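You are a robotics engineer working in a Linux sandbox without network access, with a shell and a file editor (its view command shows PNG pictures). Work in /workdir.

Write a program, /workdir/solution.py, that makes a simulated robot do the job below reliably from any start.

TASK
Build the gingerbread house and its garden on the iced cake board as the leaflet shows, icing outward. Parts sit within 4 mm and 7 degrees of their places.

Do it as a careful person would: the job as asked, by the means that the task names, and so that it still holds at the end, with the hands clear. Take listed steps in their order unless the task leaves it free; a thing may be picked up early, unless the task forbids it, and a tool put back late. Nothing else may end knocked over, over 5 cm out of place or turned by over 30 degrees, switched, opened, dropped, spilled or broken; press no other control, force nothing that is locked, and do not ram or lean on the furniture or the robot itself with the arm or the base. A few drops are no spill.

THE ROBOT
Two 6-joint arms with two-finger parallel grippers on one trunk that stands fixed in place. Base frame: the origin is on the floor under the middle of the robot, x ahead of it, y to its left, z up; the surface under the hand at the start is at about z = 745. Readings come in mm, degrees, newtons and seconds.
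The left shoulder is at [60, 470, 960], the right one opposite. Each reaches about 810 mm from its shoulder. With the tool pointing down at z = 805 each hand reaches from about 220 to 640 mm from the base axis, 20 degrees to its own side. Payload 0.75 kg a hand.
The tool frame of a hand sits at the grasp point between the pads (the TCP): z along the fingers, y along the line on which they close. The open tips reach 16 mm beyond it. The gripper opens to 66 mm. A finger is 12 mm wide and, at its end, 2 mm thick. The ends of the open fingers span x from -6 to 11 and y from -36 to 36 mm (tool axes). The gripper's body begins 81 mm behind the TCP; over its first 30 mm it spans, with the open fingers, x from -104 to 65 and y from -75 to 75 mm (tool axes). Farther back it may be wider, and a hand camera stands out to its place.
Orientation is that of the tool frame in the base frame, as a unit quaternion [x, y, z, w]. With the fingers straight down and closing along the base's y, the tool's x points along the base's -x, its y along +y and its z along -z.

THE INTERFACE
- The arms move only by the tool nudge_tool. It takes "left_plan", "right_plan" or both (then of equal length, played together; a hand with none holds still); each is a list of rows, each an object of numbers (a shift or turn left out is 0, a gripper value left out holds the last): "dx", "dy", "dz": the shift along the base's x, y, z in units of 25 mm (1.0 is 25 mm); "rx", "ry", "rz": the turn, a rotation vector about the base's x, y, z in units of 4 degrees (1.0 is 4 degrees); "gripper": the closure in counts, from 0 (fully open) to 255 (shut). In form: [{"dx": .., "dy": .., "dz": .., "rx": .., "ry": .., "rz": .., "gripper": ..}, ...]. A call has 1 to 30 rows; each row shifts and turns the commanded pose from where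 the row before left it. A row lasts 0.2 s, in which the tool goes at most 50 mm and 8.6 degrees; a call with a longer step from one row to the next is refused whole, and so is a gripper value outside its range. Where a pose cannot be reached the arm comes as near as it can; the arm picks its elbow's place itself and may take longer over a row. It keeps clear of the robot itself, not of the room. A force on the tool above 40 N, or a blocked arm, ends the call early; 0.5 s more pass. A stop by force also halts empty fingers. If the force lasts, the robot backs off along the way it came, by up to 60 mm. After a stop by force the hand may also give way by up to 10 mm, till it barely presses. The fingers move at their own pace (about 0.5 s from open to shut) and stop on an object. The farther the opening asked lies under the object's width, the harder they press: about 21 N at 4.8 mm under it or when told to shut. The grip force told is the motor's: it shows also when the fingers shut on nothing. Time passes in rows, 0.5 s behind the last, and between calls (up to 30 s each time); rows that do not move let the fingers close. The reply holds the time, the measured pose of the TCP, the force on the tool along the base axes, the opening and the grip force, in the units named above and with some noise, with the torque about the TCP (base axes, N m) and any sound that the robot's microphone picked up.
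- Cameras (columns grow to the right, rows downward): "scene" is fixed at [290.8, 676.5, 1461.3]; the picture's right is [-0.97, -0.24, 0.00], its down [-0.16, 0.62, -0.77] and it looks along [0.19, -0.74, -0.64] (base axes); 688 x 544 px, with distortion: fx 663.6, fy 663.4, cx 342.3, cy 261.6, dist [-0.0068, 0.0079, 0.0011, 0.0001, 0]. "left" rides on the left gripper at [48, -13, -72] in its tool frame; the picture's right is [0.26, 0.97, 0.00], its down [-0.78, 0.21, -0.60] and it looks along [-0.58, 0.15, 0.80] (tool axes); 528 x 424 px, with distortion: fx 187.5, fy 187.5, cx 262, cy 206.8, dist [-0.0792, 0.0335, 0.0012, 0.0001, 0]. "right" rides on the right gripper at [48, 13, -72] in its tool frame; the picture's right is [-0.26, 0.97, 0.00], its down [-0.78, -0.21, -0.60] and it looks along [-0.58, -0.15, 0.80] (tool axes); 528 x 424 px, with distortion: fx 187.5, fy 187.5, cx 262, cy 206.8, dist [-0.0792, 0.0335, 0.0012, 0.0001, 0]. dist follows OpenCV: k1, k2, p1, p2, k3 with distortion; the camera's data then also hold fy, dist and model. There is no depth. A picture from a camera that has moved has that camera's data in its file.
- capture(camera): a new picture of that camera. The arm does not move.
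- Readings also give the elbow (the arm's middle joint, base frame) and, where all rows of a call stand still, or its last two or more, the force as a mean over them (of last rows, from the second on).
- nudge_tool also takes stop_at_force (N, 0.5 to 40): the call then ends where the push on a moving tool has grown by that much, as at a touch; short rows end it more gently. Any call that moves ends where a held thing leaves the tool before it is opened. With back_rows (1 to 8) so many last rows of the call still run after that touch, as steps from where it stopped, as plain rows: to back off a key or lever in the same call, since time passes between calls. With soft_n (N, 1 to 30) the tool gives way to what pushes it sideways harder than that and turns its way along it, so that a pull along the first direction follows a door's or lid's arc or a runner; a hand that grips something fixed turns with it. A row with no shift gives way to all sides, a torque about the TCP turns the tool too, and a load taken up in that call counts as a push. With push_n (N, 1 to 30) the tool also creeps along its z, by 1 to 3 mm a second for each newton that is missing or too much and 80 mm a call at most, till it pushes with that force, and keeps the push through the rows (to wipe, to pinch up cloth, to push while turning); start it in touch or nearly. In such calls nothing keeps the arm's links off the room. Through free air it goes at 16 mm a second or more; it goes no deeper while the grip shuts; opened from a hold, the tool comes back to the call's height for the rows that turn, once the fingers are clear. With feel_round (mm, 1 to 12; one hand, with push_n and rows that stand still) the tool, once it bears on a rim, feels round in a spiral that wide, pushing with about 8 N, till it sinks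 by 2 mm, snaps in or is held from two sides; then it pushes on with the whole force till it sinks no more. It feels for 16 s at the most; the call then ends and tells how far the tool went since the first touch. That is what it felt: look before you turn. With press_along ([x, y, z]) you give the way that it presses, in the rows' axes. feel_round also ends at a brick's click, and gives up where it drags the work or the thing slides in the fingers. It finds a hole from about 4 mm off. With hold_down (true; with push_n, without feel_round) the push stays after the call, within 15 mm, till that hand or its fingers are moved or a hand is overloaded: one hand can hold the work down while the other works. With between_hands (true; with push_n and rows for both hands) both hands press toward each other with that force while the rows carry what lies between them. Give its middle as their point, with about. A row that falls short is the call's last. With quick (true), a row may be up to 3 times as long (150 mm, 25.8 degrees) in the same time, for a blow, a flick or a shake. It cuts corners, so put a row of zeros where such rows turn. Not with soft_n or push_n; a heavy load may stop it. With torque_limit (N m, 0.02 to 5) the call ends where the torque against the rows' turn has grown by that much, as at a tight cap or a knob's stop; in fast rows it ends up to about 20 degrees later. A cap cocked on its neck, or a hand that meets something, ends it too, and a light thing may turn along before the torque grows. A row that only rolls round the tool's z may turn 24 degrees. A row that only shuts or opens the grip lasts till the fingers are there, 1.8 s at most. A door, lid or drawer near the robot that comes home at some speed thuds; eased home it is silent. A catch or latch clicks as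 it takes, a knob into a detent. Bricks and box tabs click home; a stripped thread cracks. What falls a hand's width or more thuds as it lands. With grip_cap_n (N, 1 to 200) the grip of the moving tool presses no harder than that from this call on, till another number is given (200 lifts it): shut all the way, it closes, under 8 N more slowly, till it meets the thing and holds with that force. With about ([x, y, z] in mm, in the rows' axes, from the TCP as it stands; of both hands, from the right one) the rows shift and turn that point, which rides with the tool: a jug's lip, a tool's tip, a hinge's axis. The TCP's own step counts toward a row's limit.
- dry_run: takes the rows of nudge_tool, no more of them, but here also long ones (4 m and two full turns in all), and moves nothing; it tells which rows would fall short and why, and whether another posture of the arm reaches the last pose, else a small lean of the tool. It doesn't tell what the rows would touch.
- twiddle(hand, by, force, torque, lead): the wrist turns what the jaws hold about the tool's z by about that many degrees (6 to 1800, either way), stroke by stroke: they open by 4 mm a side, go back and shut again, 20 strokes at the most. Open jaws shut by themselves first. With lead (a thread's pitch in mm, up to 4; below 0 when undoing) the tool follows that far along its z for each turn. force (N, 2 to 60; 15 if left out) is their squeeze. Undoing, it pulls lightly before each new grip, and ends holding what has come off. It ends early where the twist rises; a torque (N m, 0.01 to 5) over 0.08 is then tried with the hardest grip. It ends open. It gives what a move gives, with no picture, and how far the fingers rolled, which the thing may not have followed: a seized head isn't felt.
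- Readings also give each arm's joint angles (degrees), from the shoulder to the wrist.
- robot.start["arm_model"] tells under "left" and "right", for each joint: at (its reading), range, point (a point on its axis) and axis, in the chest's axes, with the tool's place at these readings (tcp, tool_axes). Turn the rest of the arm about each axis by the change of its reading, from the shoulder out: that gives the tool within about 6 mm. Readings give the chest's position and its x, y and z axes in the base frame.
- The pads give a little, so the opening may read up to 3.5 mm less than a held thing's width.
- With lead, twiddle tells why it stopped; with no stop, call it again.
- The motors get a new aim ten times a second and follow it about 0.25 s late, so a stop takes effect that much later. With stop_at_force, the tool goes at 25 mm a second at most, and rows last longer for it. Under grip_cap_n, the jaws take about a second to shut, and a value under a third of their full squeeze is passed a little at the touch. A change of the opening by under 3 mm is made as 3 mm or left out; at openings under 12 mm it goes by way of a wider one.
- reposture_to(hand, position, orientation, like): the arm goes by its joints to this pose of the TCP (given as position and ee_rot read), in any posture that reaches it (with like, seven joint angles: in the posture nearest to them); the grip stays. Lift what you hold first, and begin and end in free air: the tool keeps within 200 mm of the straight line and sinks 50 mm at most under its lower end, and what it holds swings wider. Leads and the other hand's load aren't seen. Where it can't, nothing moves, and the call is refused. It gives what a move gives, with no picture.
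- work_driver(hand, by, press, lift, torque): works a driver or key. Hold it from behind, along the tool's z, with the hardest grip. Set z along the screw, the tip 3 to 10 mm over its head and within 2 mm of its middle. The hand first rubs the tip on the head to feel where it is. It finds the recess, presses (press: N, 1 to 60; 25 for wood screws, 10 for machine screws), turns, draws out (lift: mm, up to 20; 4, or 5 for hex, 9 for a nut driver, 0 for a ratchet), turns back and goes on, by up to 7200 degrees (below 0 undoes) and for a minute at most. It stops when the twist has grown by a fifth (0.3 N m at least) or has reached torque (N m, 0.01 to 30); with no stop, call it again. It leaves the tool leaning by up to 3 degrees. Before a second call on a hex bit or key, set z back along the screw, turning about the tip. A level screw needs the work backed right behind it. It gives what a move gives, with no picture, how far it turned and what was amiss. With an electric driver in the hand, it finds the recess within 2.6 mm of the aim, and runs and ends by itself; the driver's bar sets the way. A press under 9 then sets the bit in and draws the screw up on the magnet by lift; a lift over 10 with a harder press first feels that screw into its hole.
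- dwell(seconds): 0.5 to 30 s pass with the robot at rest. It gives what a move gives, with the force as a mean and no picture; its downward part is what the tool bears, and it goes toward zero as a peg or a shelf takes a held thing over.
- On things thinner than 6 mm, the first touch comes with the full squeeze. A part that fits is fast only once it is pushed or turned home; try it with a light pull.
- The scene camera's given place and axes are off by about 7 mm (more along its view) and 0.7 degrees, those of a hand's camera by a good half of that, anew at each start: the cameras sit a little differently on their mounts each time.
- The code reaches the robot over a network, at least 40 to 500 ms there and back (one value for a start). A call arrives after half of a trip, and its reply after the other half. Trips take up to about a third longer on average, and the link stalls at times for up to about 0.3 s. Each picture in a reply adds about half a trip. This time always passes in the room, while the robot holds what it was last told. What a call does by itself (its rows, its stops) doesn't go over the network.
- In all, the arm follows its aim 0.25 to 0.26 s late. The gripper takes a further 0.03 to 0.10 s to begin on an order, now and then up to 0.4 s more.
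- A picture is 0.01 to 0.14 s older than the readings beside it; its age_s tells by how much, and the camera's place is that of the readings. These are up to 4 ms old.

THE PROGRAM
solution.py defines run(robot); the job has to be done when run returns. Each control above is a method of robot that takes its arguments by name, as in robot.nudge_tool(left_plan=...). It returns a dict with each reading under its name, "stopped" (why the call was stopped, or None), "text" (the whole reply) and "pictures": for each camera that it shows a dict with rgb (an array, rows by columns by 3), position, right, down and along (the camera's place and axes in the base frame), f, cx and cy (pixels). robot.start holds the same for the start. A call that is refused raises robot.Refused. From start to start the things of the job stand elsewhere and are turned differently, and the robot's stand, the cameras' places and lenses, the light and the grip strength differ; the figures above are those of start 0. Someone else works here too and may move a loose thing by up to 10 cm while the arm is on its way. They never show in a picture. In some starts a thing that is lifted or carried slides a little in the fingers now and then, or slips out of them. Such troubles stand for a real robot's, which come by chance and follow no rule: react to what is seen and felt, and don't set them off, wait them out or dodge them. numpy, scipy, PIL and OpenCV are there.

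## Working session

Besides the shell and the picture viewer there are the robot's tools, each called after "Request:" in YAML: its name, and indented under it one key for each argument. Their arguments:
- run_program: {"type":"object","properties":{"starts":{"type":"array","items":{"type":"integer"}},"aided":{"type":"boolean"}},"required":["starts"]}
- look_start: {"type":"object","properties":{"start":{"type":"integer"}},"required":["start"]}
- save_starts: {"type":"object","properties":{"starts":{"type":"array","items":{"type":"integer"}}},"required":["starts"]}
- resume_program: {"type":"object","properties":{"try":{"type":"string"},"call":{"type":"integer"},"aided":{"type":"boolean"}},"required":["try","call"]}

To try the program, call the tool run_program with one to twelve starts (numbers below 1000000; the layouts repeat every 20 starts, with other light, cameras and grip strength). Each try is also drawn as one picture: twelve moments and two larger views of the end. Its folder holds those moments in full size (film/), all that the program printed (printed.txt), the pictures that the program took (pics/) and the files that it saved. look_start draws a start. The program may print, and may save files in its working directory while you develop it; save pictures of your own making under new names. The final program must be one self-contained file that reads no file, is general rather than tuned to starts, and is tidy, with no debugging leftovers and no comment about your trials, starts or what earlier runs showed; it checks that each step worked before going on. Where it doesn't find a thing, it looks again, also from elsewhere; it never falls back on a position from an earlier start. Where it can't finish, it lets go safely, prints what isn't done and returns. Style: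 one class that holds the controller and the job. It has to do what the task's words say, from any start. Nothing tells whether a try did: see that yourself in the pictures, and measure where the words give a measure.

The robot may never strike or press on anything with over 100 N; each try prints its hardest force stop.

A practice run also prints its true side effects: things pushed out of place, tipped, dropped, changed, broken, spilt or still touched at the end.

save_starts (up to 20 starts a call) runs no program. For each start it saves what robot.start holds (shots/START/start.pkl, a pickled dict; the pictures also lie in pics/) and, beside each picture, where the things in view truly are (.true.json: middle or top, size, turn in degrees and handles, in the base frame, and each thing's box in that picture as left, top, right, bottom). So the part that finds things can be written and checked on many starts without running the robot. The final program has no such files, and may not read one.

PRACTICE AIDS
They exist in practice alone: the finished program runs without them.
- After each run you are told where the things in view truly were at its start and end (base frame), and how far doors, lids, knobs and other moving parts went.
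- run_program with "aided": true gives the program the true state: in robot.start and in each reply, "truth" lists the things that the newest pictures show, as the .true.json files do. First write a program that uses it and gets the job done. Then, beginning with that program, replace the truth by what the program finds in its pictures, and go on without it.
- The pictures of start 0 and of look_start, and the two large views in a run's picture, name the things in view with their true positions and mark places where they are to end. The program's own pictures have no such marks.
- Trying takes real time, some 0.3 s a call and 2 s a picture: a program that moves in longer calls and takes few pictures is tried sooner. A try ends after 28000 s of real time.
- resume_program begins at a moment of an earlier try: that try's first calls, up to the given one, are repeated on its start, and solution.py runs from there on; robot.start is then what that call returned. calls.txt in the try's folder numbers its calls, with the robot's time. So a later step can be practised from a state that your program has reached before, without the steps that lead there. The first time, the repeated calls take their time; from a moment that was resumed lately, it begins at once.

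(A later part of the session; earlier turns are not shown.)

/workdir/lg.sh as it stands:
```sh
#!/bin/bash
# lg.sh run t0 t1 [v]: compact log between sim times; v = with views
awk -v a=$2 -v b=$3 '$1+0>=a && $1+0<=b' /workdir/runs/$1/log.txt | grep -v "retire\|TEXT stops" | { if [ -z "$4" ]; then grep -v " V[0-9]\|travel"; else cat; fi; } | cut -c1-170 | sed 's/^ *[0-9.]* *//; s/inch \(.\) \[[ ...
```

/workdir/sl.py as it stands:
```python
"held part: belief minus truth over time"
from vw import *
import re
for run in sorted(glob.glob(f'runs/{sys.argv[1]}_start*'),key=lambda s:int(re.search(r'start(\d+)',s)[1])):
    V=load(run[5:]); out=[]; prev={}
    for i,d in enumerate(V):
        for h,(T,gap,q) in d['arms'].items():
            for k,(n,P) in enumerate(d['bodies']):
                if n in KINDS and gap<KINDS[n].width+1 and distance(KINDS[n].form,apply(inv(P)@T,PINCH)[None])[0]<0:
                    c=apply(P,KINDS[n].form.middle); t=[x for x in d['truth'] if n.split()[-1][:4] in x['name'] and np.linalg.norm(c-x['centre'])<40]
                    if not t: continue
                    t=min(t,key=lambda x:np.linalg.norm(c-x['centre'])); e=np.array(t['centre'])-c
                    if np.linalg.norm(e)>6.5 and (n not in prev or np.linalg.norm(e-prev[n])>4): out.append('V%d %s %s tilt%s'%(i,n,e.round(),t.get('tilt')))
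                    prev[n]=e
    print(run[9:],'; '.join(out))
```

View /workdir/v/o.png

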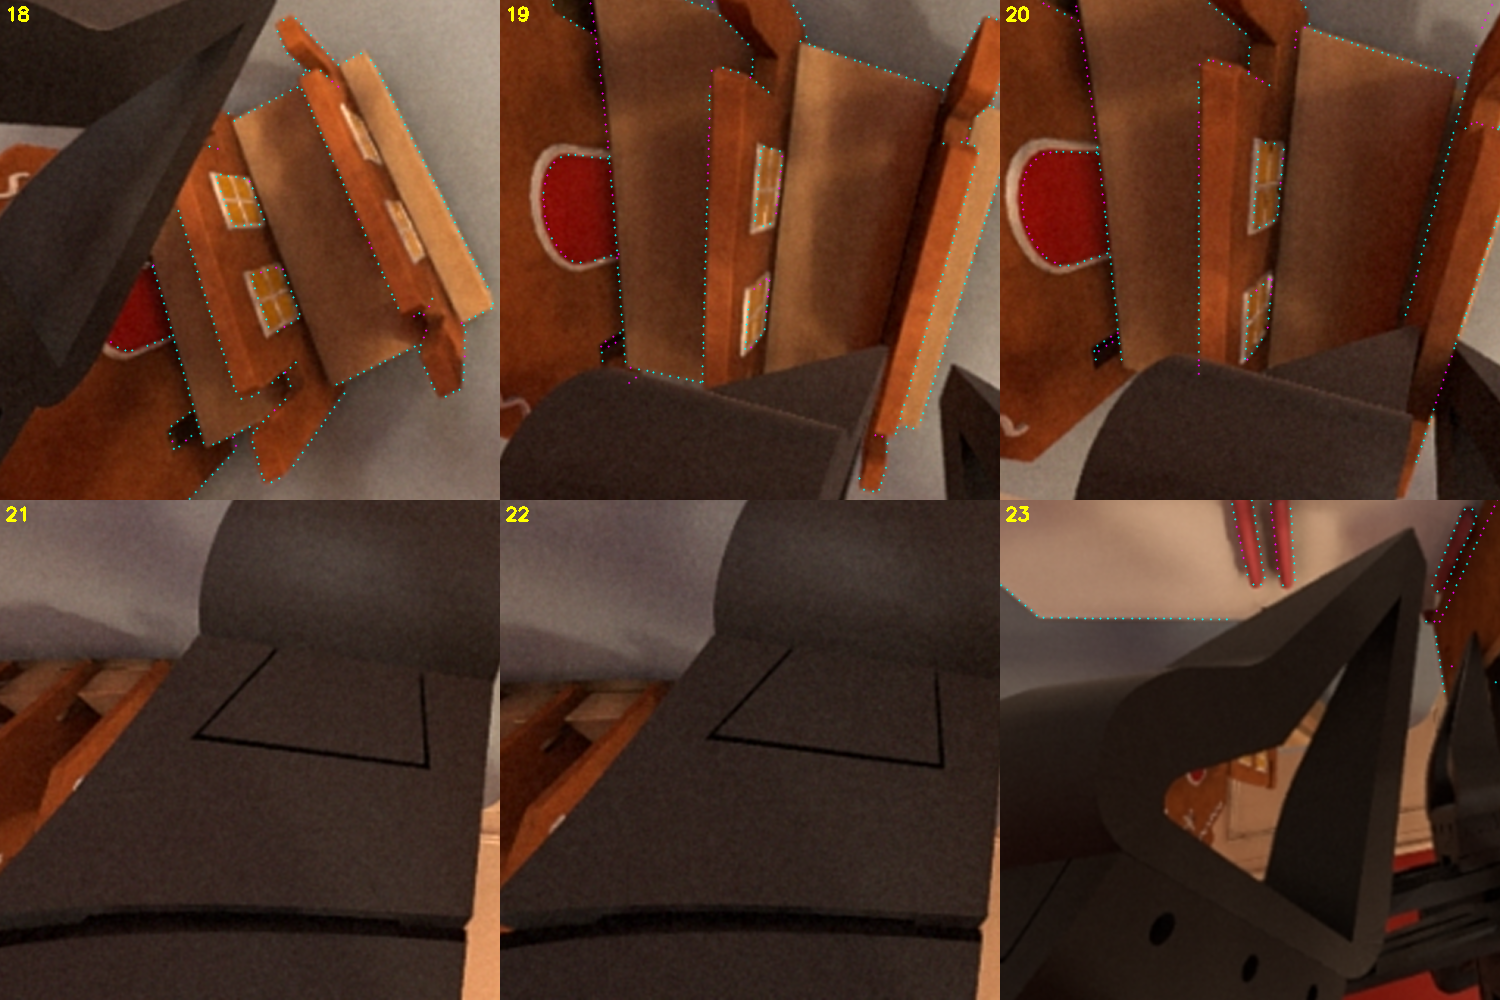

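```bash
cd /workdir && python vw.py 017_start0 @wall s130 c3 19 20 21 23 s60 24 25; bash lg.sh 017_start0 215 420 v | head -50
```

```text
V18 l wall 69/79 5.4; panel rac 93/95 7.5; 
#100 travel left 16 True
V19 l wall 77/79 2.4; panel rac 103/129 2.7; gl 5.1 n2 [0.7 0.4 -0.3] 0.5deg; gl 41.3 n5 [-0.4 0.1 -0.1] 0.4deg; 
gap l 0 -> 5.9 grip 20.0
gl 34.0 n4 [-0.1 -0.4 -1.1] 0.2deg; V20 l wall 94/113 1.8; 
#117 put wall left
#117 travel left 
#117 travel right 
V21 l wall 89/116 0.2; board 361/385 2.1; gl 15.5 n3 [0.1 -0.6 0.1] 0.3deg; V22 l wall 90/115 0.8; board 328/373 0.2; 
#126 watch right
#126 travel right 
V23 r wall 30/48 1.4; board 557/603 1.4; V24 s wall 21/28 1.0; board 300/342 1.0; V25 l wall 96/119 0.8; board 325/368 0.5; 
S h 12.8 top 15.3 (-0.6 0.5) ang 2.4 doubt 1.4 ERR [-0.6 0.5 8.5]
gl 3.4 n2 [-0.4 0.8 -0.9] 0.7deg; gl 1.2 n1 [-0.4 1. -0.9] 0.6deg; gl 1.4 n1 [-0.4 1.1 -1.1] 0.3deg; gl 1.6 n1 [-0. 0.6 -0.4] 0.2deg; h8.4 (0.4 1.1); h8.4P (0.5 1.0); h8.3P (0.6 0.2); V26 r wall 32/51 0.5; board 539/587 1.8; V27 s wall 18/22 0.3; board 306/343 0.3; V28 l wall 97/118 0.5; board 330/366 0.5; 
S h 7.8 top 8.1 (-1.1 0.5) ang 0.4 doubt 1.3 ERR [-2.1 0.7 7.5]
h11.0 (-1.3 -0.9); gl 2.2 n1 [-0.7 1.3 -0.9] 0.3deg; gl 1.7 n1 [-0.6 1.2 -0.9] 0.3deg; gl 1.6 n1 [0.7 -0.8 -0.9] 0.3deg; gl 1.4 n1 [0.7 -0.6 0.2] 0.3deg; h12.3 (1.4 1.7); h7.8P (-0.1 -0.3); h7.6 (1.4 0.2); h7.6P (1.3 0.3); h7.4P (1.2 -0.0); V29 r wall 30/50 0.8; board 535/587 2.6; V30 s wall 19/21 0.2; board 295/335 0.2; V31 l wall 99/118 0.4; board 322/364 0.7; 
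S h 6.7 top 6.7 (-0.7 0.4) ang 0.5 doubt 1.3 ERR [-0.8 0.4 6.4]
h9.4 (-1.5 -0.6); gl 3.2 n1 [1.3 0.4 3.2] 0.6deg; gl 3.5 n1 [1.9 0.6 3.1] 0.3deg; gl 3.7 n1 [2.5 0. 3.3] 0.3deg; gl 4.2 n1 [2.8 0.1 3.2] 0.4deg; gl 4.2 n2 [2.1 -0.1 3. ] 0.6deg; gl 3.7 n1 [1.9 -0.2 3.1] 0.5deg; gl 3.7 n1 [1.3 -0.1 2.8] 0.2deg; h13.9 (1.9 1.8); h13.8P (1.8 1.5); h13.6P (1.3 0.8); V32 r wall 51/68 2.4; board 515/583 0.5; V33 s wall 19/25 0.2; board 301/339 0.2; V34 l wall 83/124 1.9; board 343/376 0.5; 
S h 10.7 top 13.2 (-0.3 1.8) ang 2.7 doubt 1.3 ERR [-1.2 0.3 2.4]
h13.2 (-0.4 -0.0); gl 1.8 n2 [-0.7 0.1 -1.6] 0.5deg; gl 1.8 n1 [-0.8 -0. -0.3] 0.2deg; h6.9 (0.7 -1.3); h6.6 (2.8 0.1); h6.5P (3.2 -0.3); h6.5P (2.8 -0.5); V35 r wall 40/50 0.8; board 520/577 0.2; V36 s wall 16/20 0.2; board 302/337 0.1; V37 l wall 105/121 0.6; board 350/387 0.4; 
S h 5.7 top 7.1 (4.4 0.6) ang 1.4 doubt 1.3 ERR [-1.5 0.5 1.4]
h9.9 (4.6 0.2); gl 2.3 n1 [-0.8 0.5 -3.5] 0.3deg; gl 3.6 n1 [-1. -0.5 -0.1] 0.4deg; gl 1.1 n1 [-0. -0.6 -0. ] 0.6deg; h6.4 (2.3 -0.2); h5.4 (3.4 0.3); h5.3P (1.2 -1.0); h5.3P (0.5 -1.2); V38 r wall 42/48 0.3; board 518/576 0.1; V39 s wall 20/21 0.1; board 304/340 0.1; V40 l wall 110/122 0.3; board 323/360 0.3; 
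S h 5.2 top 6.4 (1.6 -0.4) ang 1.2 doubt 1.3 ERR [-2.1 -0.5 0.9]
h10.4 (2.0 -0.7); gl 1.8 n1 [-0.4 -0.3 -1.2] 0.3deg; h5.2 (-0.0 -1.5); h5.1 (0.4 -1.2); h5.0P (0.3 -1.3); h4.9P (-0.4 -1.9); V41 l wall 107/120 0.4; board 331/365 0.3; 
#204 watch right
#204 travel right 
V42 r wall 57/57 2.0; board 515/563 0.2; V43 s wall 17/22 0.5; board 303/339 0.2; V44 l wall 106/118 0.3; board 330/367 0.3; 
S h 3.9 top 7.1 (3.0 -0.4) ang 3.0 doubt 1.3 ERR [-0.7 -0.3 -0.5]
h8.3 (3.1 -1.0); gl 1.2 n2 [-1. 0.8 -1.3] 0.6deg; h4.3 (-0.3 -0.6); h2.9 (-1.4 0.2); h2.6 (-1.5 0.5); h2.3P (-0.3 1.1); h1.9P (-0.8 -0.1); V45 r wall 53/54 0.4; board 502/535 1.2; V46 s wall 13/18 0.6; board 301/339 0.2; V47 l wall 84/98 0.4; board 309/373 0.5; 
S h 1.8 top 2.8 (-1.0 0.3) ang 0.9 doubt 1.2 ERR [-1.6 0.7 -0.5]
gap l 16.0 -> 15.6 grip 0.1
gl 43.6 n5 [-0.1 -0.3 -0.2] 0.2deg; V48 r wall 60/64 1.7; board 479/528 0.2; V49 s wall 28/35 0.2; board 319/369 0.2; V50 l wall 80/86 0.4; board 379/399 0.4; 
S h 0.0 top 0.1 (-0.9 0.3) ang 0.3 doubt 0.7 ERR [-1. 0.7 -0.3]
#231 plan wall [46. 32. 0.]
PLAN l@[3. 0. 33.] tilt 26 depth 40 l@[3. 0. 33.] tilt 26 depth 40 cost 1.2 
#231 pick wall left
#231 travel left 16 True
V51 l wall 77/85 1.6; panel rac 112/115 1.5; gl 5.8 n2 [-0.1 0.2 -0.4] 0.5deg; gl 53.9 n6 [-0.7 -0.6 -0.6] 0.6deg; 
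gap l 0 -> 6.2 grip 19.1
gl 34.0 n4 [-0.8 0.6 -1.7] 0.3deg; V52 l wall 128/143 1.2; 
#250 put wall left
#250 travel left 
#250 travel right 
V53 l wall 119/142 6.2; board 478/488 0.1; wall 92/94 0.2; gl 6.8 n2 [0.8 0.6 -0.8] 1.4deg; V54 l wall 117/141 0.1; board 482/496 0.5; wall 98/100 0.5; 
#258 watch right
#258 travel right 
V55 r wall 52/55 2.1; board 249/265 1.5; wall 31/32 1.6; V56 s board 164/165 0.5; wall 17/20 0.4; V57 l wall 121/144 0.4; board 477/492 0.2; wall 92/98 0.6; 
S h 14.7 top 15.0 (0.7 -2.9) ang 0.9 doubt 0.8 ERR [0.4 -0.9 -0.6]
gl 5.4 n2 [0.5 -0.5 -0.6] 0.8deg; h6.2 (-1.4 -1.6); h5.0 (-0.9 -1.2); h1.7P (1.4 1.1); h-0.7 (0.2 -0.0); h-0.5 (0.1 0.2); V58 r wall 36/40 0.2; board 248/259 0.2; wall 30/30 0.6; V59 s board 126/126 0.1; wall 16/18 0.2; V60 l wall 76/129 0.3; board 452/471 0.1; wall 123/128 0.4; 
S h -0.0 top 0.3 (-0.3 -1.2) ang 0.4 doubt 0.9 ERR [0.5 -1.1 -0.3]
```

View /workdir/v/o.png

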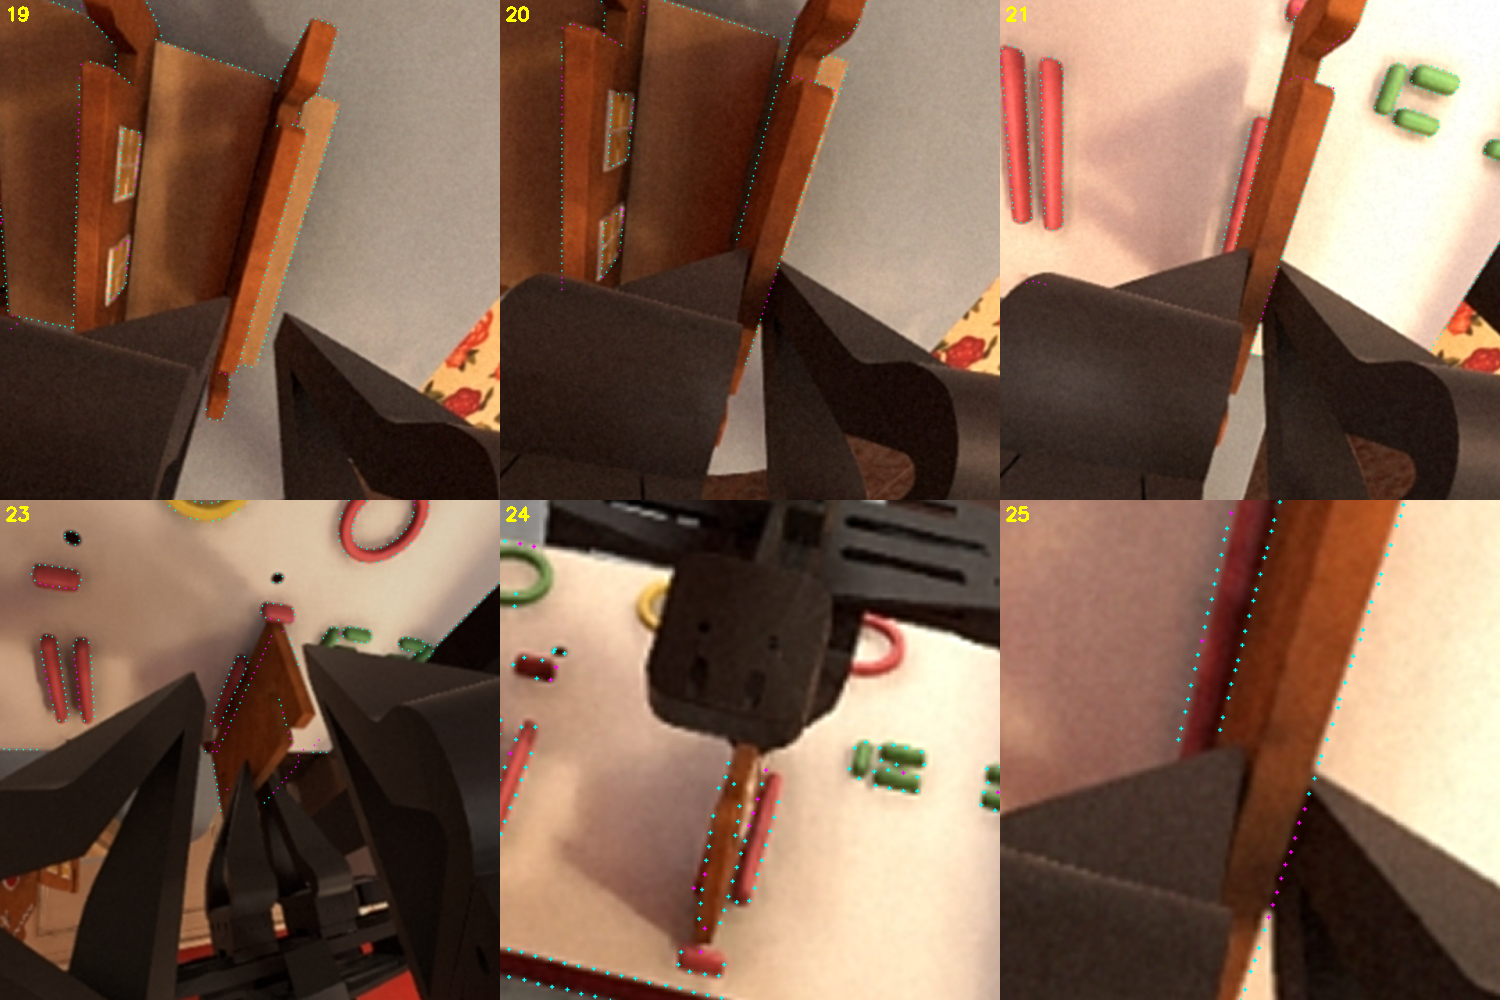

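```bash
cd /workdir && python sl.py 017; cat st.py dev.py | head -60; ls runs/017_start0 | head -80 | tr '\n' ' '
```

```text
start0 V20 wall [ -4.  -1. -10.] tilt2
start1 V49 white tree [1. 7. 0.] tilt1; V87 lollipop [2. 9. 2.] tilt79; V91 lollipop [-3.  6. -2.] tilt1; V137 red gumdrop [ 3. 10.  1.] tilt0; V171 green gumdrop [-1.  8.  1.] tilt1
start2 V56 window gable [  2.  -0. -24.] tilt2; V57 window gable [ -1. -16. -19.] tilt41; V66 window gable [  6. -14. -19.] tilt40; V70 window gable [  2.  -1. -26.] tilt2
start3 
start6 V7 lollipop [-5. 11.  1.] tilt79; V10 yellow gumdrop [-3.  8.  1.] tilt0
start7 V71 lollipop [8. 7. 1.] tilt79; V87 lollipop [4. 7. 3.] tilt79; V103 red gumdrop [7. 4. 1.] tilt1; V116 yellow gumdrop [7. 3. 0.] tilt0
start9 V5 lollipop [-10.  -6.   3.] tilt79; V6 lollipop [ -8. -13.  -1.] tilt80; V8 red gumdrop [-12.  -6.   0.] tilt0; V9 red gumdrop [-14.  -1.   0.] tilt0; V16 wall [-9. -1.  1.] tilt1; V29 wall [-7. -2.  1.] tilt1; V42 door gable [-7. -2. -0.] tilt0; V58 window gable [-7. -3. -1.] tilt0; V74 roof [-7. -4.  1.] tilt45; V118 roof [-1. -9.  1.] tilt90; V119 roof [-5. -5.  0.] tilt84; V135 stick [-12.  -8.  -1.] tilt90; V136 stick [-6. -4.  0.] tilt89
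start12 V34 white tree [-7. -8. -0.] tilt0; V35 white tree [-8. -3. -1.] tilt3
start13 V9 wall [-9. -7. -0.] tilt0; V35 door gable [-4. -6.  1.] tilt1; V51 window gable [-5. -4.  3.] tilt1; V52 window gable [-7. -3. -1.] tilt1; V67 roof [-6. -4.  2.] tilt90
start16 
start18 
start19 V59 white tree [ 7. -0.  3.] tilt0; V104 red gumdrop [ 1.  0. -7.] tilt1
"from st import *: source + hooks, for looking into dumped states"
import sys,os
from build import source
os.makedirs('/tmp/pl',exist_ok=True); os.chdir('/tmp/pl')
open('/workdir/_all.py','w').write(source(['/workdir/hooks.py']))
exec(compile(source(['/workdir/hooks.py']),'/workdir/_all.py','exec'))
LOG=sys.stdout
def nm(s): return getattr(s.body,'name',None) or s.colour
import glob, pickle, json, os, sys
from build import source
open('/workdir/_all.py','w').write(source()); exec(compile(source(),'/workdir/_all.py','exec'),globals())
np.set_printoptions(precision=2,suppress=True,linewidth=190)
def draw(view,bodies,s=2,col=(0,255,255),pts=None):
    "bodies: list of (form,T)"
    im=cv2.resize(view.rgb[...,::-1].clip(0,255).astype('uint8'),None,fx=s,fy=s,interpolation=cv2.INTER_CUBIC)
    for form,T in bodies:
        e=apply(inv(T),view.T[:3,3]); rows,_=outline(form,e)
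        for a,b,_ in rows:
            n=int(np.linalg.norm(b-a)/1.0)+2; P=apply(T,np.linspace(a,b,n)); d=P-view.T[:3,3]; L=np.linalg.norm(d,axis=1); d/=L[:,None]
            ok=np.ones(n,bool)
            for f2,T2 in bodies: ok&=cast(f2,apply(inv(T2),view.T[:3,3]),d@T2[:3,:3])>L-3
            uv=project(view,P); ok&=inside(view,uv,0)
            for u in ((uv[ok]+.5)*s-.5).round().astype(int): im[min(u[1],im.shape[0]-1),min(u[0],im.shape[1]-1)]=col
    if pts is not None:
        for u in ((pts+.5)*s-.5).round().astype(int): cv2.circle(im,tuple(map(int,u)),1,(255,0,0),-1)
    return im
def shots(run,cam=None):
    "list of (view, reply-with-readings, tag) from an exploration log"
    out=[]; last=None
    for t,o in pickle.load(open(f'/workdir/runs/{run}/log.pkl','rb')):
        if 'time_s' in o: last=o
        for c,p in o['pictures'].items():
            if cam in(None,c): v=make_view(p); v.cam=c; v.read=last; v.tag=t; v.truth=o.get('truth'); out.append(v)
    return out
from mont import mont
def offline(run,start):
    "calibrates from an exploration log; gives Record with belief, arms, board, views"
    o=pickle.load(open(f'/workdir/shots/{start}/start.pkl','rb')); V=shots(run); b=new_belief(); W=Record(belief=b,arms={},views=V,M={},start=o,bodies=[],gap={h:66 for h in HANDS})
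    t=json.load(open(f'/workdir/shots/{start}/pics/000_scene.true.json'))['things']; W.truth={}
    for x in t+[x for v in V for x in (v.truth or [])]: 
        if not any(np.linalg.norm(np.subtract(y['centre'],x['centre']))<3 for y in W.truth.setdefault(x['name'],[])): W.truth[x['name']].append(x)
    t=W.truth['iced cake board'][0]
    W.board=new_frame(b,flat(*t['centre'][:2],t['yaw']*DEG,758),six([.3,.3,1],[0,0,.3]),form=BOARD,colour='icing'); W.bodies.append(W.board)
    for h in HANDS:
        v=make_view(o['pictures'][h]); q=read_angles(h,o); W.M[h]=inv(forward(h,q))@v.T; a=W.arms[h]=new_arm(b,h,q,W.M[h]); v.frame=a.camera
        F=[new_frame(b,pose((0,s*o[h+'_finger_gap']/2,0)),six(0,0),a.tool,colour='finger',form=FINGERS[s]) for s in(-1,1)]
        g=fit(b,v,F,lambda:[],(8,4,2.5),(9,6,4,2.5,1.5))
    def scene(): 
        S=[solid(x.form,world(x),x.colour,x) for x in W.bodies]
        for h,a in W.arms.items(): S+=hand_solids(h,world(a.tool),W.gap[h])+arm_solids(h,true_angles(a,a.q))
        return S
    def setup(v):
        for h,a in W.arms.items():
            q=read_angles(h,v.read); W.gap[h]=v.read[h+'_finger_gap']
            if h==v.cam:
                if not hasattr(v,'given'): v.given=v.T
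                q=inverse(h,v.given@inv(W.M[h])); v.frame=a.camera
            set_angles(b,a,q)
        v.T=world(v.frame)
    W.scene=scene; W.setup=setup
aims.pkl calls.txt film film.png log.txt pics printed.txt si0127.pkl si0139.pkl si0153.pkl si0169.pkl si0181.pkl si0193.pkl si0205.pkl si0217.pkl si0228.pkl si0260.pkl si0271.pkl si0283.pkl si0317.pkl si0328.pkl si0344.pkl si0357.pkl si0386.pkl si0396.pkl si0410.pkl si0423.pkl si0463.pkl si0474.pkl si0487.pkl si0518.pkl si0529.pkl si0539.pkl si0568.pkl si0575.pkl si0584.pkl solution.py st0000.pkl st0231.pkl st0286.pkl st0360.pkl st0426.pkl st0490.pkl st0542.pkl st0587.pkl st0596.pkl start.pkl views.pkl 
```

```bash
cd /workdir && cat src/f_plan.py
```

```text
# ---------------------------------------------------------------- planning
# A grasp is the tool's pose in the part's frame. An option is a grasp by one hand at one pose of the part.

PINCH = np.array([4.3, 0, 11.0])  # the middle of the finger tips' contact, in the tool's frame
CAMERA = np.array([48, 0, -72.0])  # about where a hand's camera is; a lollipop's ball is not to hide its stem from there
PLAY = 9.0  # how much wider than a part the fingers open
HANDOVER_COST, STOPOVER_COST = 2.0, 1.0
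EASY = 2.5  # the cost of a grasp that is still at ease


def crowd(solids, floor=TABLE):
    return Record(solids=solids, floor=floor, Ti=np.array([inv(s.T) for s in solids]).reshape(-1, 4, 4),
                  boxes=np.array([s.form.box for s in solids]).reshape(-1, 2, 3).transpose(1, 0, 2))


def slack(movers, things, enough=4.0):
    """By how much the movers keep more than their margins from the table and the things, up to enough."""
    least = enough
    for mover in movers:
        form = mover.form
        least = min(least, np.min(form.balls[:, :3] @ mover.T[2, :3] - form.balls[:, 3]) + mover.T[2, 3] - things.floor - mover.margin)
        T = things.Ti @ mover.T
        rough = box_distance(things.boxes, T[:, :3, :3] @ form.middle + T[:, :3, 3]) - form.radius - mover.margin
        for k in np.argsort(rough):
            if least < -12 or rough[k] >= least:
                break
            least = room_between(things.solids[k].form, form, T[k], least + mover.margin) - mover.margin
    return least


def strain(arm, tools):
    """What it costs an arm to take tool poses: nothing at ease, and infinitely much out of reach."""
    spare = leeway(inverse(arm.hand, tools) - arm.errors[:6]) / DEG
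    cost = np.sum(np.square(np.maximum(1 - spare / [10, 8, 22, 25, 22, 12], 0)) * [1, 1, 2.5, 1, 2, 1], -1)
    return np.where(spare.min(-1) > 0, cost, np.inf)


def grasp_set(kind, touch, across, along, width, depth, cost):
    """Grasps that touch there, close across and point along; each has a width, a depth to back out of and a cost."""
    G, ones = poses(touch, across, along) @ pose(-PINCH), np.ones(len(along))
    lever = G[:, :3, :3] @ PINCH + G[:, :3, 3] - kind.centre
    return Record(G=G, width=width * ones, depth=depth * ones, lever=lever, cost=cost + np.linalg.norm(lever, axis=1) / 120)


def chosen(grasps, keep):
    return Record(**{name: values[keep] for name, values in vars(grasps).items()})


def gathered(kind, options):
    """The grasps of some options, each at its option's cost."""
    G, width, depth, cost = (np.array([getattr(o, name) for o in options]) for name in ("G", "width", "depth", "cost"))
    return grasp_set(kind, G[:, :3, :3] @ PINCH + G[:, :3, 3], G[:, :3, 1], G[:, :3, 2], width, depth, cost)


def signs(rng, count):
    return rng.choice((-1.0, 1.0), (count, 1))


def face_grasps(kind, rng, count):
    def within(x, z):
        return distance(kind.form, grasps.G[:, :3, :3] @ (x, 0, z) + grasps.G[:, :3, 3]) < -1

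    along = unit(rng.normal(size=(12 * count, 3)) * [1, 0, 1])
    grasps = grasp_set(kind, rng.uniform(*kind.form.box, along.shape) * [1, 0, 1], signs(rng, len(along)) * Y, along, kind.width, 0, 0)
    grasps = chosen(grasps, within(4, 15) & ~within(4, -40))
    grasps = chosen(grasps, np.flatnonzero(within(-0.5, 14) & within(9, 14) & within(4, 7))[:count])
    x, _, z = np.einsum("gpi,gij->jgp", kind.form.balls[:, :3] - grasps.G[:, None, :3, 3], grasps.G[:, :3, :3])
    grasps.depth = np.minimum(17 - np.where(np.abs(x - 4) < 10 - 0.2 * z, z, 5).min(1), 55)
    grasps.cost += 0.12 * sum(~within(x, z) for z in (-5, 0, 5) for x in (0.2 * z - 4, 12 - 0.2 * z)) + grasps.depth / 100
    return grasps


def sample_grasps(kind, rng, count=2500):
    """Random grasps of a kind of part."""
    if kind.form.slabs:
        return face_grasps(kind, rng, count)
    across = unit(rng.normal(size=(count, 3)) * [1, 1, 0.55 if kind.form is LOLLIPOP else 0])
    side = unit(np.cross(across, Z))
    if kind.form is STICK:
        lean = rng.uniform(-1, 1, (count, 1))
        along = side * np.cos(lean) + Z * np.sin(lean)
        return grasp_set(kind, rng.uniform(-45, 45, (count, 1)) * Z - along * 1.5, across, along, kind.width, 6 / np.cos(lean[:, 0]) + 8, 0)
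    lean = rng.uniform(-1, 1, (count, 1)) * (2.5 if kind.form is LOLLIPOP else 1.6)
    along = side * np.sin(lean) + np.cross(side, across) * -np.cos(lean)
    grasps = grasp_set(kind, kind.centre + along * 0.5, across, along, kind.width, 16, np.square(across[:, 2]) * 2)
    if kind.form is LOLLIPOP:
        grasps.cost += np.clip(grasps.G[:, 2, :3] @ unit(CAMERA - PINCH) * 8 - 5.6, 0, 1.6)
    stem = PINCH - grasps.G[:, None, 2, :3] * np.arange(12, 54, 5)[:, None]
    stem[..., 1] = np.abs(stem[..., 1]) - kind.width / 2
    return chosen(grasps, (distance(FINGERS[1], stem.reshape(-1, 3)).reshape(count, -1).min(1) > 4.5) & (np.abs(across[:, 2]) < 0.78))


def symmetries(kind):
    """The turns of a part that leave it as it is."""
    if kind.form.slabs:
        return np.array([flat(0, 0, angle, 0) for angle in ((0,) if kind.colour == "ginger" else (0, np.pi))])
    spins = np.array([flat(0, 0, angle, 0) for angle in np.arange(30) * 12 * DEG])
    return np.r_[spins, spins @ pose(R=rot(X * np.pi))] if kind.form is STICK else spins


def backed(tool, by):
    return shifted(tool, -tool[..., :3, 2] * np.asarray(by)[..., None])


def make_offer(arm, kind, grasps, T, way, rise):
    """The costs for an arm of the grasps on a part at each of the poses T, from which it is to rise along way."""
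    tools = T[:, None] @ grasps.G
    cost = np.max([strain(arm, t) for t in (tools, shifted(tools, way * rise), backed(tools, grasps.depth + 14))], 0)
    torque = np.linalg.norm(np.cross(grasps.lever @ T[:, :3, :3].transpose(0, 2, 1), way), axis=-1)
    cost = cost + grasps.cost + 0.8 * (1 + tools[..., 2, 2]) + torque / 70
    lowest = np.min([tools[..., 2, :] @ (x, y, z, 1) for x, z in ((0, 15), (9, 15)) for y in (-13, 13)]
                    + [tools[..., 2, :] @ (x, y, -81, 1) for x in (-24, 24) for y in (-75, 75)], 0)
    cost = np.where(lowest > TABLE + 1, cost, np.inf)
    return Record(arm=arm, kind=kind, grasps=grasps, T=T, way=way, rise=rise, tools=tools, cost=cost, checked={})


def clearance_cost(offer, turn, g, things):
    """What the nearness of other things adds to the cost of an option."""
    if (turn, g) not in offer.checked:
        hand, grasps, tool = offer.arm.hand, offer.grasps, offer.tools[turn, g]
        wide, back = grasps.width[g] + PLAY, grasps.depth[g] + 14
        least = 4.0
        for T, gap in ((tool, wide), (backed(tool, back), wide), (backed(tool, back / 2), wide),
                       (shifted(tool, offer.way * offer.rise), grasps.width[g]), (shifted(tool, offer.way * offer.rise / 2), grasps.width[g])):
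            least = slack(hand_solids(hand, T, gap) + arm_solids(hand, inverse(hand, T))[:1], things, least)
            if least < 0:
                break
        if least >= 0:
            least = min(least, room_between(PALMS[hand], offer.kind.form, inv(grasps.G[g]), 10) - 6)
        offer.checked[turn, g] = np.square(1 - least / 4) * 1.2 if least >= 0 else np.inf
    return offer.checked[turn, g]


def option(offer, turn, g, cost):
    grasps = offer.grasps
    return Record(hand=offer.arm.hand, G=grasps.G[g], width=grasps.width[g], depth=grasps.depth[g], T=offer.T[turn],
                  way=offer.way, rise=offer.rise, cost=cost)


def families(cost, tools, lever):
    """The usable options in families of like grasps, the cheapest first; of each family, ever dearer members."""
    turn, g = np.nonzero(np.isfinite(cost))
    order = np.argsort(cost[turn, g])
    turn, g = turn[order], g[order]
    traits = np.c_[tools[turn, g, :3, 2] * 2.6, tools[turn, g, :3, 1] * 0.8, lever[g] / 45].round().astype(int)
    _, first, family = np.unique((traits + 8) @ 16 ** np.arange(9), return_index=True, return_inverse=True)
    for k in np.argsort(first):
        members = np.flatnonzero(family == k)
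        members = members[np.unique(np.geomspace(1, len(members), 9).astype(int)) - 1]
        yield list(zip(turn[members], g[members]))


def free_options(offer, things, wanted=40, tried=120):
    """A varied choice of an offer's options that touch nothing, cheapest first."""
    found = []
    for family in itertools.islice(families(offer.cost, offer.tools, offer.grasps.lever), tried):
        for turn, g in family:
            if np.isfinite(clearance_cost(offer, turn, g, things)):
                found.append(option(offer, turn, g, offer.cost[turn, g] + clearance_cost(offer, turn, g, things)))
                break
        if len(found) == wanted:
            break
    return sorted(found, key=lambda o: o.cost)


def direct_options(take, give, things, limit=np.inf):
    """The cheapest pair of options found that take and give a part with one grasp, or None."""
    cost, best = take.cost + give.cost, None
    for family in itertools.islice(families(cost, give.tools, give.grasps.lever), 100):
        for turn, g in family:
            if cost[turn, g] < limit - 0.1 and np.isfinite(clearance_cost(take, 0, g, things)):
                total = cost[turn, g] + clearance_cost(take, 0, g, things) + clearance_cost(give, turn, g, things)
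                if total < limit:
                    limit, best = total, [option(take, 0, g, 0), option(give, turn, g, total)]
    return best


def cost_of(plan):
    return plan[-1].cost if plan else np.inf


def cheapest(plans):
    return min(plans, key=cost_of, default=None)


def resting_poses(kind, board, front, things, rng, keep_off=(), count=500):
    """Poses in which a sweet may lie clear of all things, on the board or on the table behind its front."""
    found, standing = [], crowd([s for s in things.solids if s.form is not BOARD], -np.inf)
    for x, y, yaw in rng.uniform((front + 20, -420, -np.pi), (600, 330, np.pi), (count, 3)):
        T = flat(x, y, yaw) @ lying_poses(kind.form)[0]
        if slack([solid(kind.form, T, margin=25)], crowd(keep_off, -np.inf)) < 0:
            continue
        if np.all(np.abs(apply(inv(board) @ T, kind.form.balls[:, :3])[:, :2]) < BOARD.box[1, :2] - 12):
            T = shifted(T, Z * (BOARD_TOP - TABLE))
            if slack([solid(kind.form, T, margin=15)], standing) > 0 and distance(BEADS, apply(inv(board) @ T, kind.form.balls[:, :3])).min() > 8:
                found.append(T)
        elif slack([solid(kind.form, T, margin=20)], crowd(things.solids, -np.inf)) > 0:
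            found.append(T)
    return found


def handle_grasps(form, rng, count=600):
    """The handle by which a thing is slid, and grasps of it: the board's long pairs of beads, or the lip at a rack's end."""
    lean, side, along = rng.uniform(-1, 1, (count, 1)), signs(rng, count), rng.uniform(-20, 20, (count, 1))
    if form is BOARD:
        handle, across, lengthwise = kind(BEADS, "pink", 21, (0, 0, 0), ()), X, Y
        touch = side * X * 46 + (32 + along) * Y + (4.5 * np.cos(lean) + 4.7 * np.abs(np.sin(lean))) * Z
    else:
        handle, across, lengthwise, lean = kind(form, "wood", 11, (0, 0, 0), ()), Y, X, lean * 0.6
        touch = side * Y * (form.box[1, 1] - 6.9) + along * X + (form.box[1, 2] + 0.5) * Z
    return handle, grasp_set(handle, touch, signs(rng, count) * across, np.sin(lean) * lengthwise - np.cos(lean) * Z, handle.width, 14, 0)


def lane(form, start, goal):
    """The room that a thing sweeps as it slides."""
    return [solid(form, between(start, goal, share)) for share in (0, 0.25, 0.5, 0.75, 1)]


def hands_fit(first, second):
    """Whether the second hand can take a part that the first one holds, and the first one can leave it then."""
    tips = [apply(o.G, PINCH) for o in (first, second)]
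    if first.G[:3, 2] @ second.G[:3, 2] > 0.6 or np.linalg.norm(tips[0] - tips[1]) < 16:
        return False
    for still, mover in ((first, second), (second, first)):
        things = crowd(hand_solids(still.hand, still.G, still.width + PLAY), -np.inf)
        for back in (0, mover.depth + 14):
            movers = hand_solids(mover.hand, backed(mover.G, back), mover.width + PLAY)
            if slack(movers[2:], things, 15) < 15 or slack(movers[:2], things, 5) < 5:
                return False
    return True


def meeting_pose(arms, first, second, things, rng, count=3000):
    """A pose of the part in free air at which both hands have their grasps with ease, or None."""
    T = np.tile(np.eye(4), (count, 1, 1))
    T[:, :3, :3] = Rotation.random(count, random_state=rng).as_matrix()
    T[:, :3, 3] = rng.uniform((320, -90, 930), (450, 90, 1040), (count, 3)) - T[:, :3, :3] @ apply(second.G, PINCH)
    cost = 0
    for o in (first, second):
        cost = cost + strain(arms[o.hand], T @ o.G) + strain(arms[o.hand], backed(T @ o.G, o.depth + 45)) + (1 + (T @ o.G)[:, 2, 2]) ** 2
    for k in np.argsort(cost)[:12]:
        if np.isfinite(cost[k]):
            hands = [hand_solids(o.hand, T[k] @ o.G, 66) for o in (first, second)]
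            limbs = [arm_solids(o.hand, inverse(o.hand, T[k] @ o.G)) for o in (first, second)]
            if min(slack(sum(hands + limbs, []), things, 25), slack(limbs[0], crowd(limbs[1] + hands[1]), 25),
                   slack(limbs[1], crowd(hands[0]), 25)) >= 25:
                return T[k]
    return None


def relay_options(arms, kind, takes, gives, things, rng):
    """The cheapest chain of options found that passes a part from hand to hand, once or twice, or None."""
    def link(first, second):
        if hands_fit(first, second):
            return meeting_pose(arms, first, second, things, rng)
        return None

    pairs = sorted(itertools.product(takes, gives), key=lambda p: p[0].cost + p[1].cost + HANDOVER_COST * (p[0].hand == p[1].hand))
    grasps, tried = sample_grasps(kind, rng, 400), 0
    for first, last in pairs:
        chain_ = [first, last]
        if first.hand == last.hand:
            tried += 1
            if tried > 8:
                continue
            other = HANDS[first.hand == "left"]
            facing = np.maximum(grasps.G[:, :3, 2] @ first.G[:3, 2], grasps.G[:, :3, 2] @ last.G[:3, 2])
            middles = (Record(hand=other, G=grasps.G[g], width=grasps.width[g], depth=grasps.depth[g])
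                       for g in np.argsort(grasps.cost + 3 * np.maximum(facing, -0.1))[:40])
            chain_.insert(1, next((m for m in middles if hands_fit(first, m) and hands_fit(m, last)
                                   and room_between(PALMS[other], kind.form, inv(m.G), 10) > 6), None))
            if chain_[1] is None:
                continue
        meetings = [link(a, b) for a, b in zip(chain_, chain_[1:])]
        if all(T is not None for T in meetings):
            chain_ = [first] + [Record(**vars(o), meeting=T) for o, T in zip(chain_[1:], meetings)]
            chain_[-1].cost += first.cost + HANDOVER_COST * len(meetings)
            return chain_
    return None
```

```bash
cd /workdir && python vw.py 017_start0 @ c3 23 42 55 017_start2 56 70 71; grep -n "def poses" -A8 src/a_geom.py; cat src/c_vision.py | head -60
```

```text
67:def poses(p, y, z):
68-    """Poses from rows of origins and of y and z axes."""
69-    T = np.tile(np.eye(4), (len(z), 1, 1))
70-    T[:, :3, 0], T[:, :3, 1], T[:, :3, 2], T[:, :3, 3] = np.cross(y, z), y, z, p
71-    return T
72-
73-
74-def nudged(T, step):
75-    """The pose shifted and turned by a six-vector given in its own axes."""
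# ---------------------------------------------------------------- cameras

def camera_pose(picture):
    u, _, vt = np.linalg.svd(np.array([picture["right"], picture["down"], picture["along"]], float).T)
    return pose(picture["position"], u @ vt)


def make_view(picture):
    K = np.array([[picture["f"], 0, picture["cx"]], [0, picture.get("fy", picture["f"]), picture["cy"]], [0, 0, 1.0]])
    rgb = np.asarray(picture["rgb"], np.float32)
    return Record(rgb=rgb, tones=tone(cv2.GaussianBlur(rgb, (0, 0), 0.7)), maps={}, K=K, T=camera_pose(picture),
                  dist=np.array(picture.get("dist", np.zeros(5)), float))


def to_pixels(view, c):
    """Pixels of points given in the camera's axes; those out of the lens's field land far outside."""
    depth = np.maximum(c[:, 2], 1e-6)
    x, y = c[:, 0] / depth, c[:, 1] / depth
    r = np.minimum(x * x + y * y, 9.0)
    k1, k2, p1, p2, k3 = view.dist
    gain = 1 + r * (k1 + r * (k2 + r * k3))
    u = x * gain + 2 * p1 * x * y + p2 * (r + 2 * x * x)
    v = y * gain + p1 * (r + 2 * y * y) + 2 * p2 * x * y
    return np.clip(np.stack([u * view.K[0, 0] + view.K[0, 2], v * view.K[1, 1] + view.K[1, 2]], 1), -2e4, 2e4)


def project(view, points):
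    return to_pixels(view, apply(inv(view.T), np.reshape(points, (-1, 3))))


def rays(view, pixels):
    pixels = np.asarray(pixels, float).reshape(-1, 1, 2)
    n = cv2.undistortPointsIter(pixels, view.K, view.dist, None, None, (1, 12, 0)).reshape(-1, 2)
    return unit(np.c_[n, np.ones(len(n))]) @ view.T[:3, :3].T


def on_level(view, pixels, z):
    d = rays(view, pixels)
    return view.T[:3, 3] + d * ((z - view.T[2, 3]) / np.minimum(d[:, 2], -1e-3))[:, None]


def inside(view, pixels, margin=2):
    h, w = view.rgb.shape[:2]
    u, v = pixels[..., 0], pixels[..., 1]
    return (u >= margin) & (v >= margin) & (u <= w - 1 - margin) & (v <= h - 1 - margin)


def lookup(image, pixels):
    """Values of an image at an array of pixels, interpolated."""
    maps = pixels.reshape(-1, 2).astype(np.float32)
    padded = np.zeros((-(-max(len(maps), 1) // 512) * 512, 2), np.float32)
    padded[:len(maps)] = maps
    values = cv2.remap(image, padded.reshape(-1, 512, 2), None, cv2.INTER_LINEAR, borderMode=cv2.BORDER_REPLICATE)
    return values.reshape((-1,) + image.shape[2:])[:len(maps)].reshape(pixels.shape[:-1] + image.shape[2:])
```

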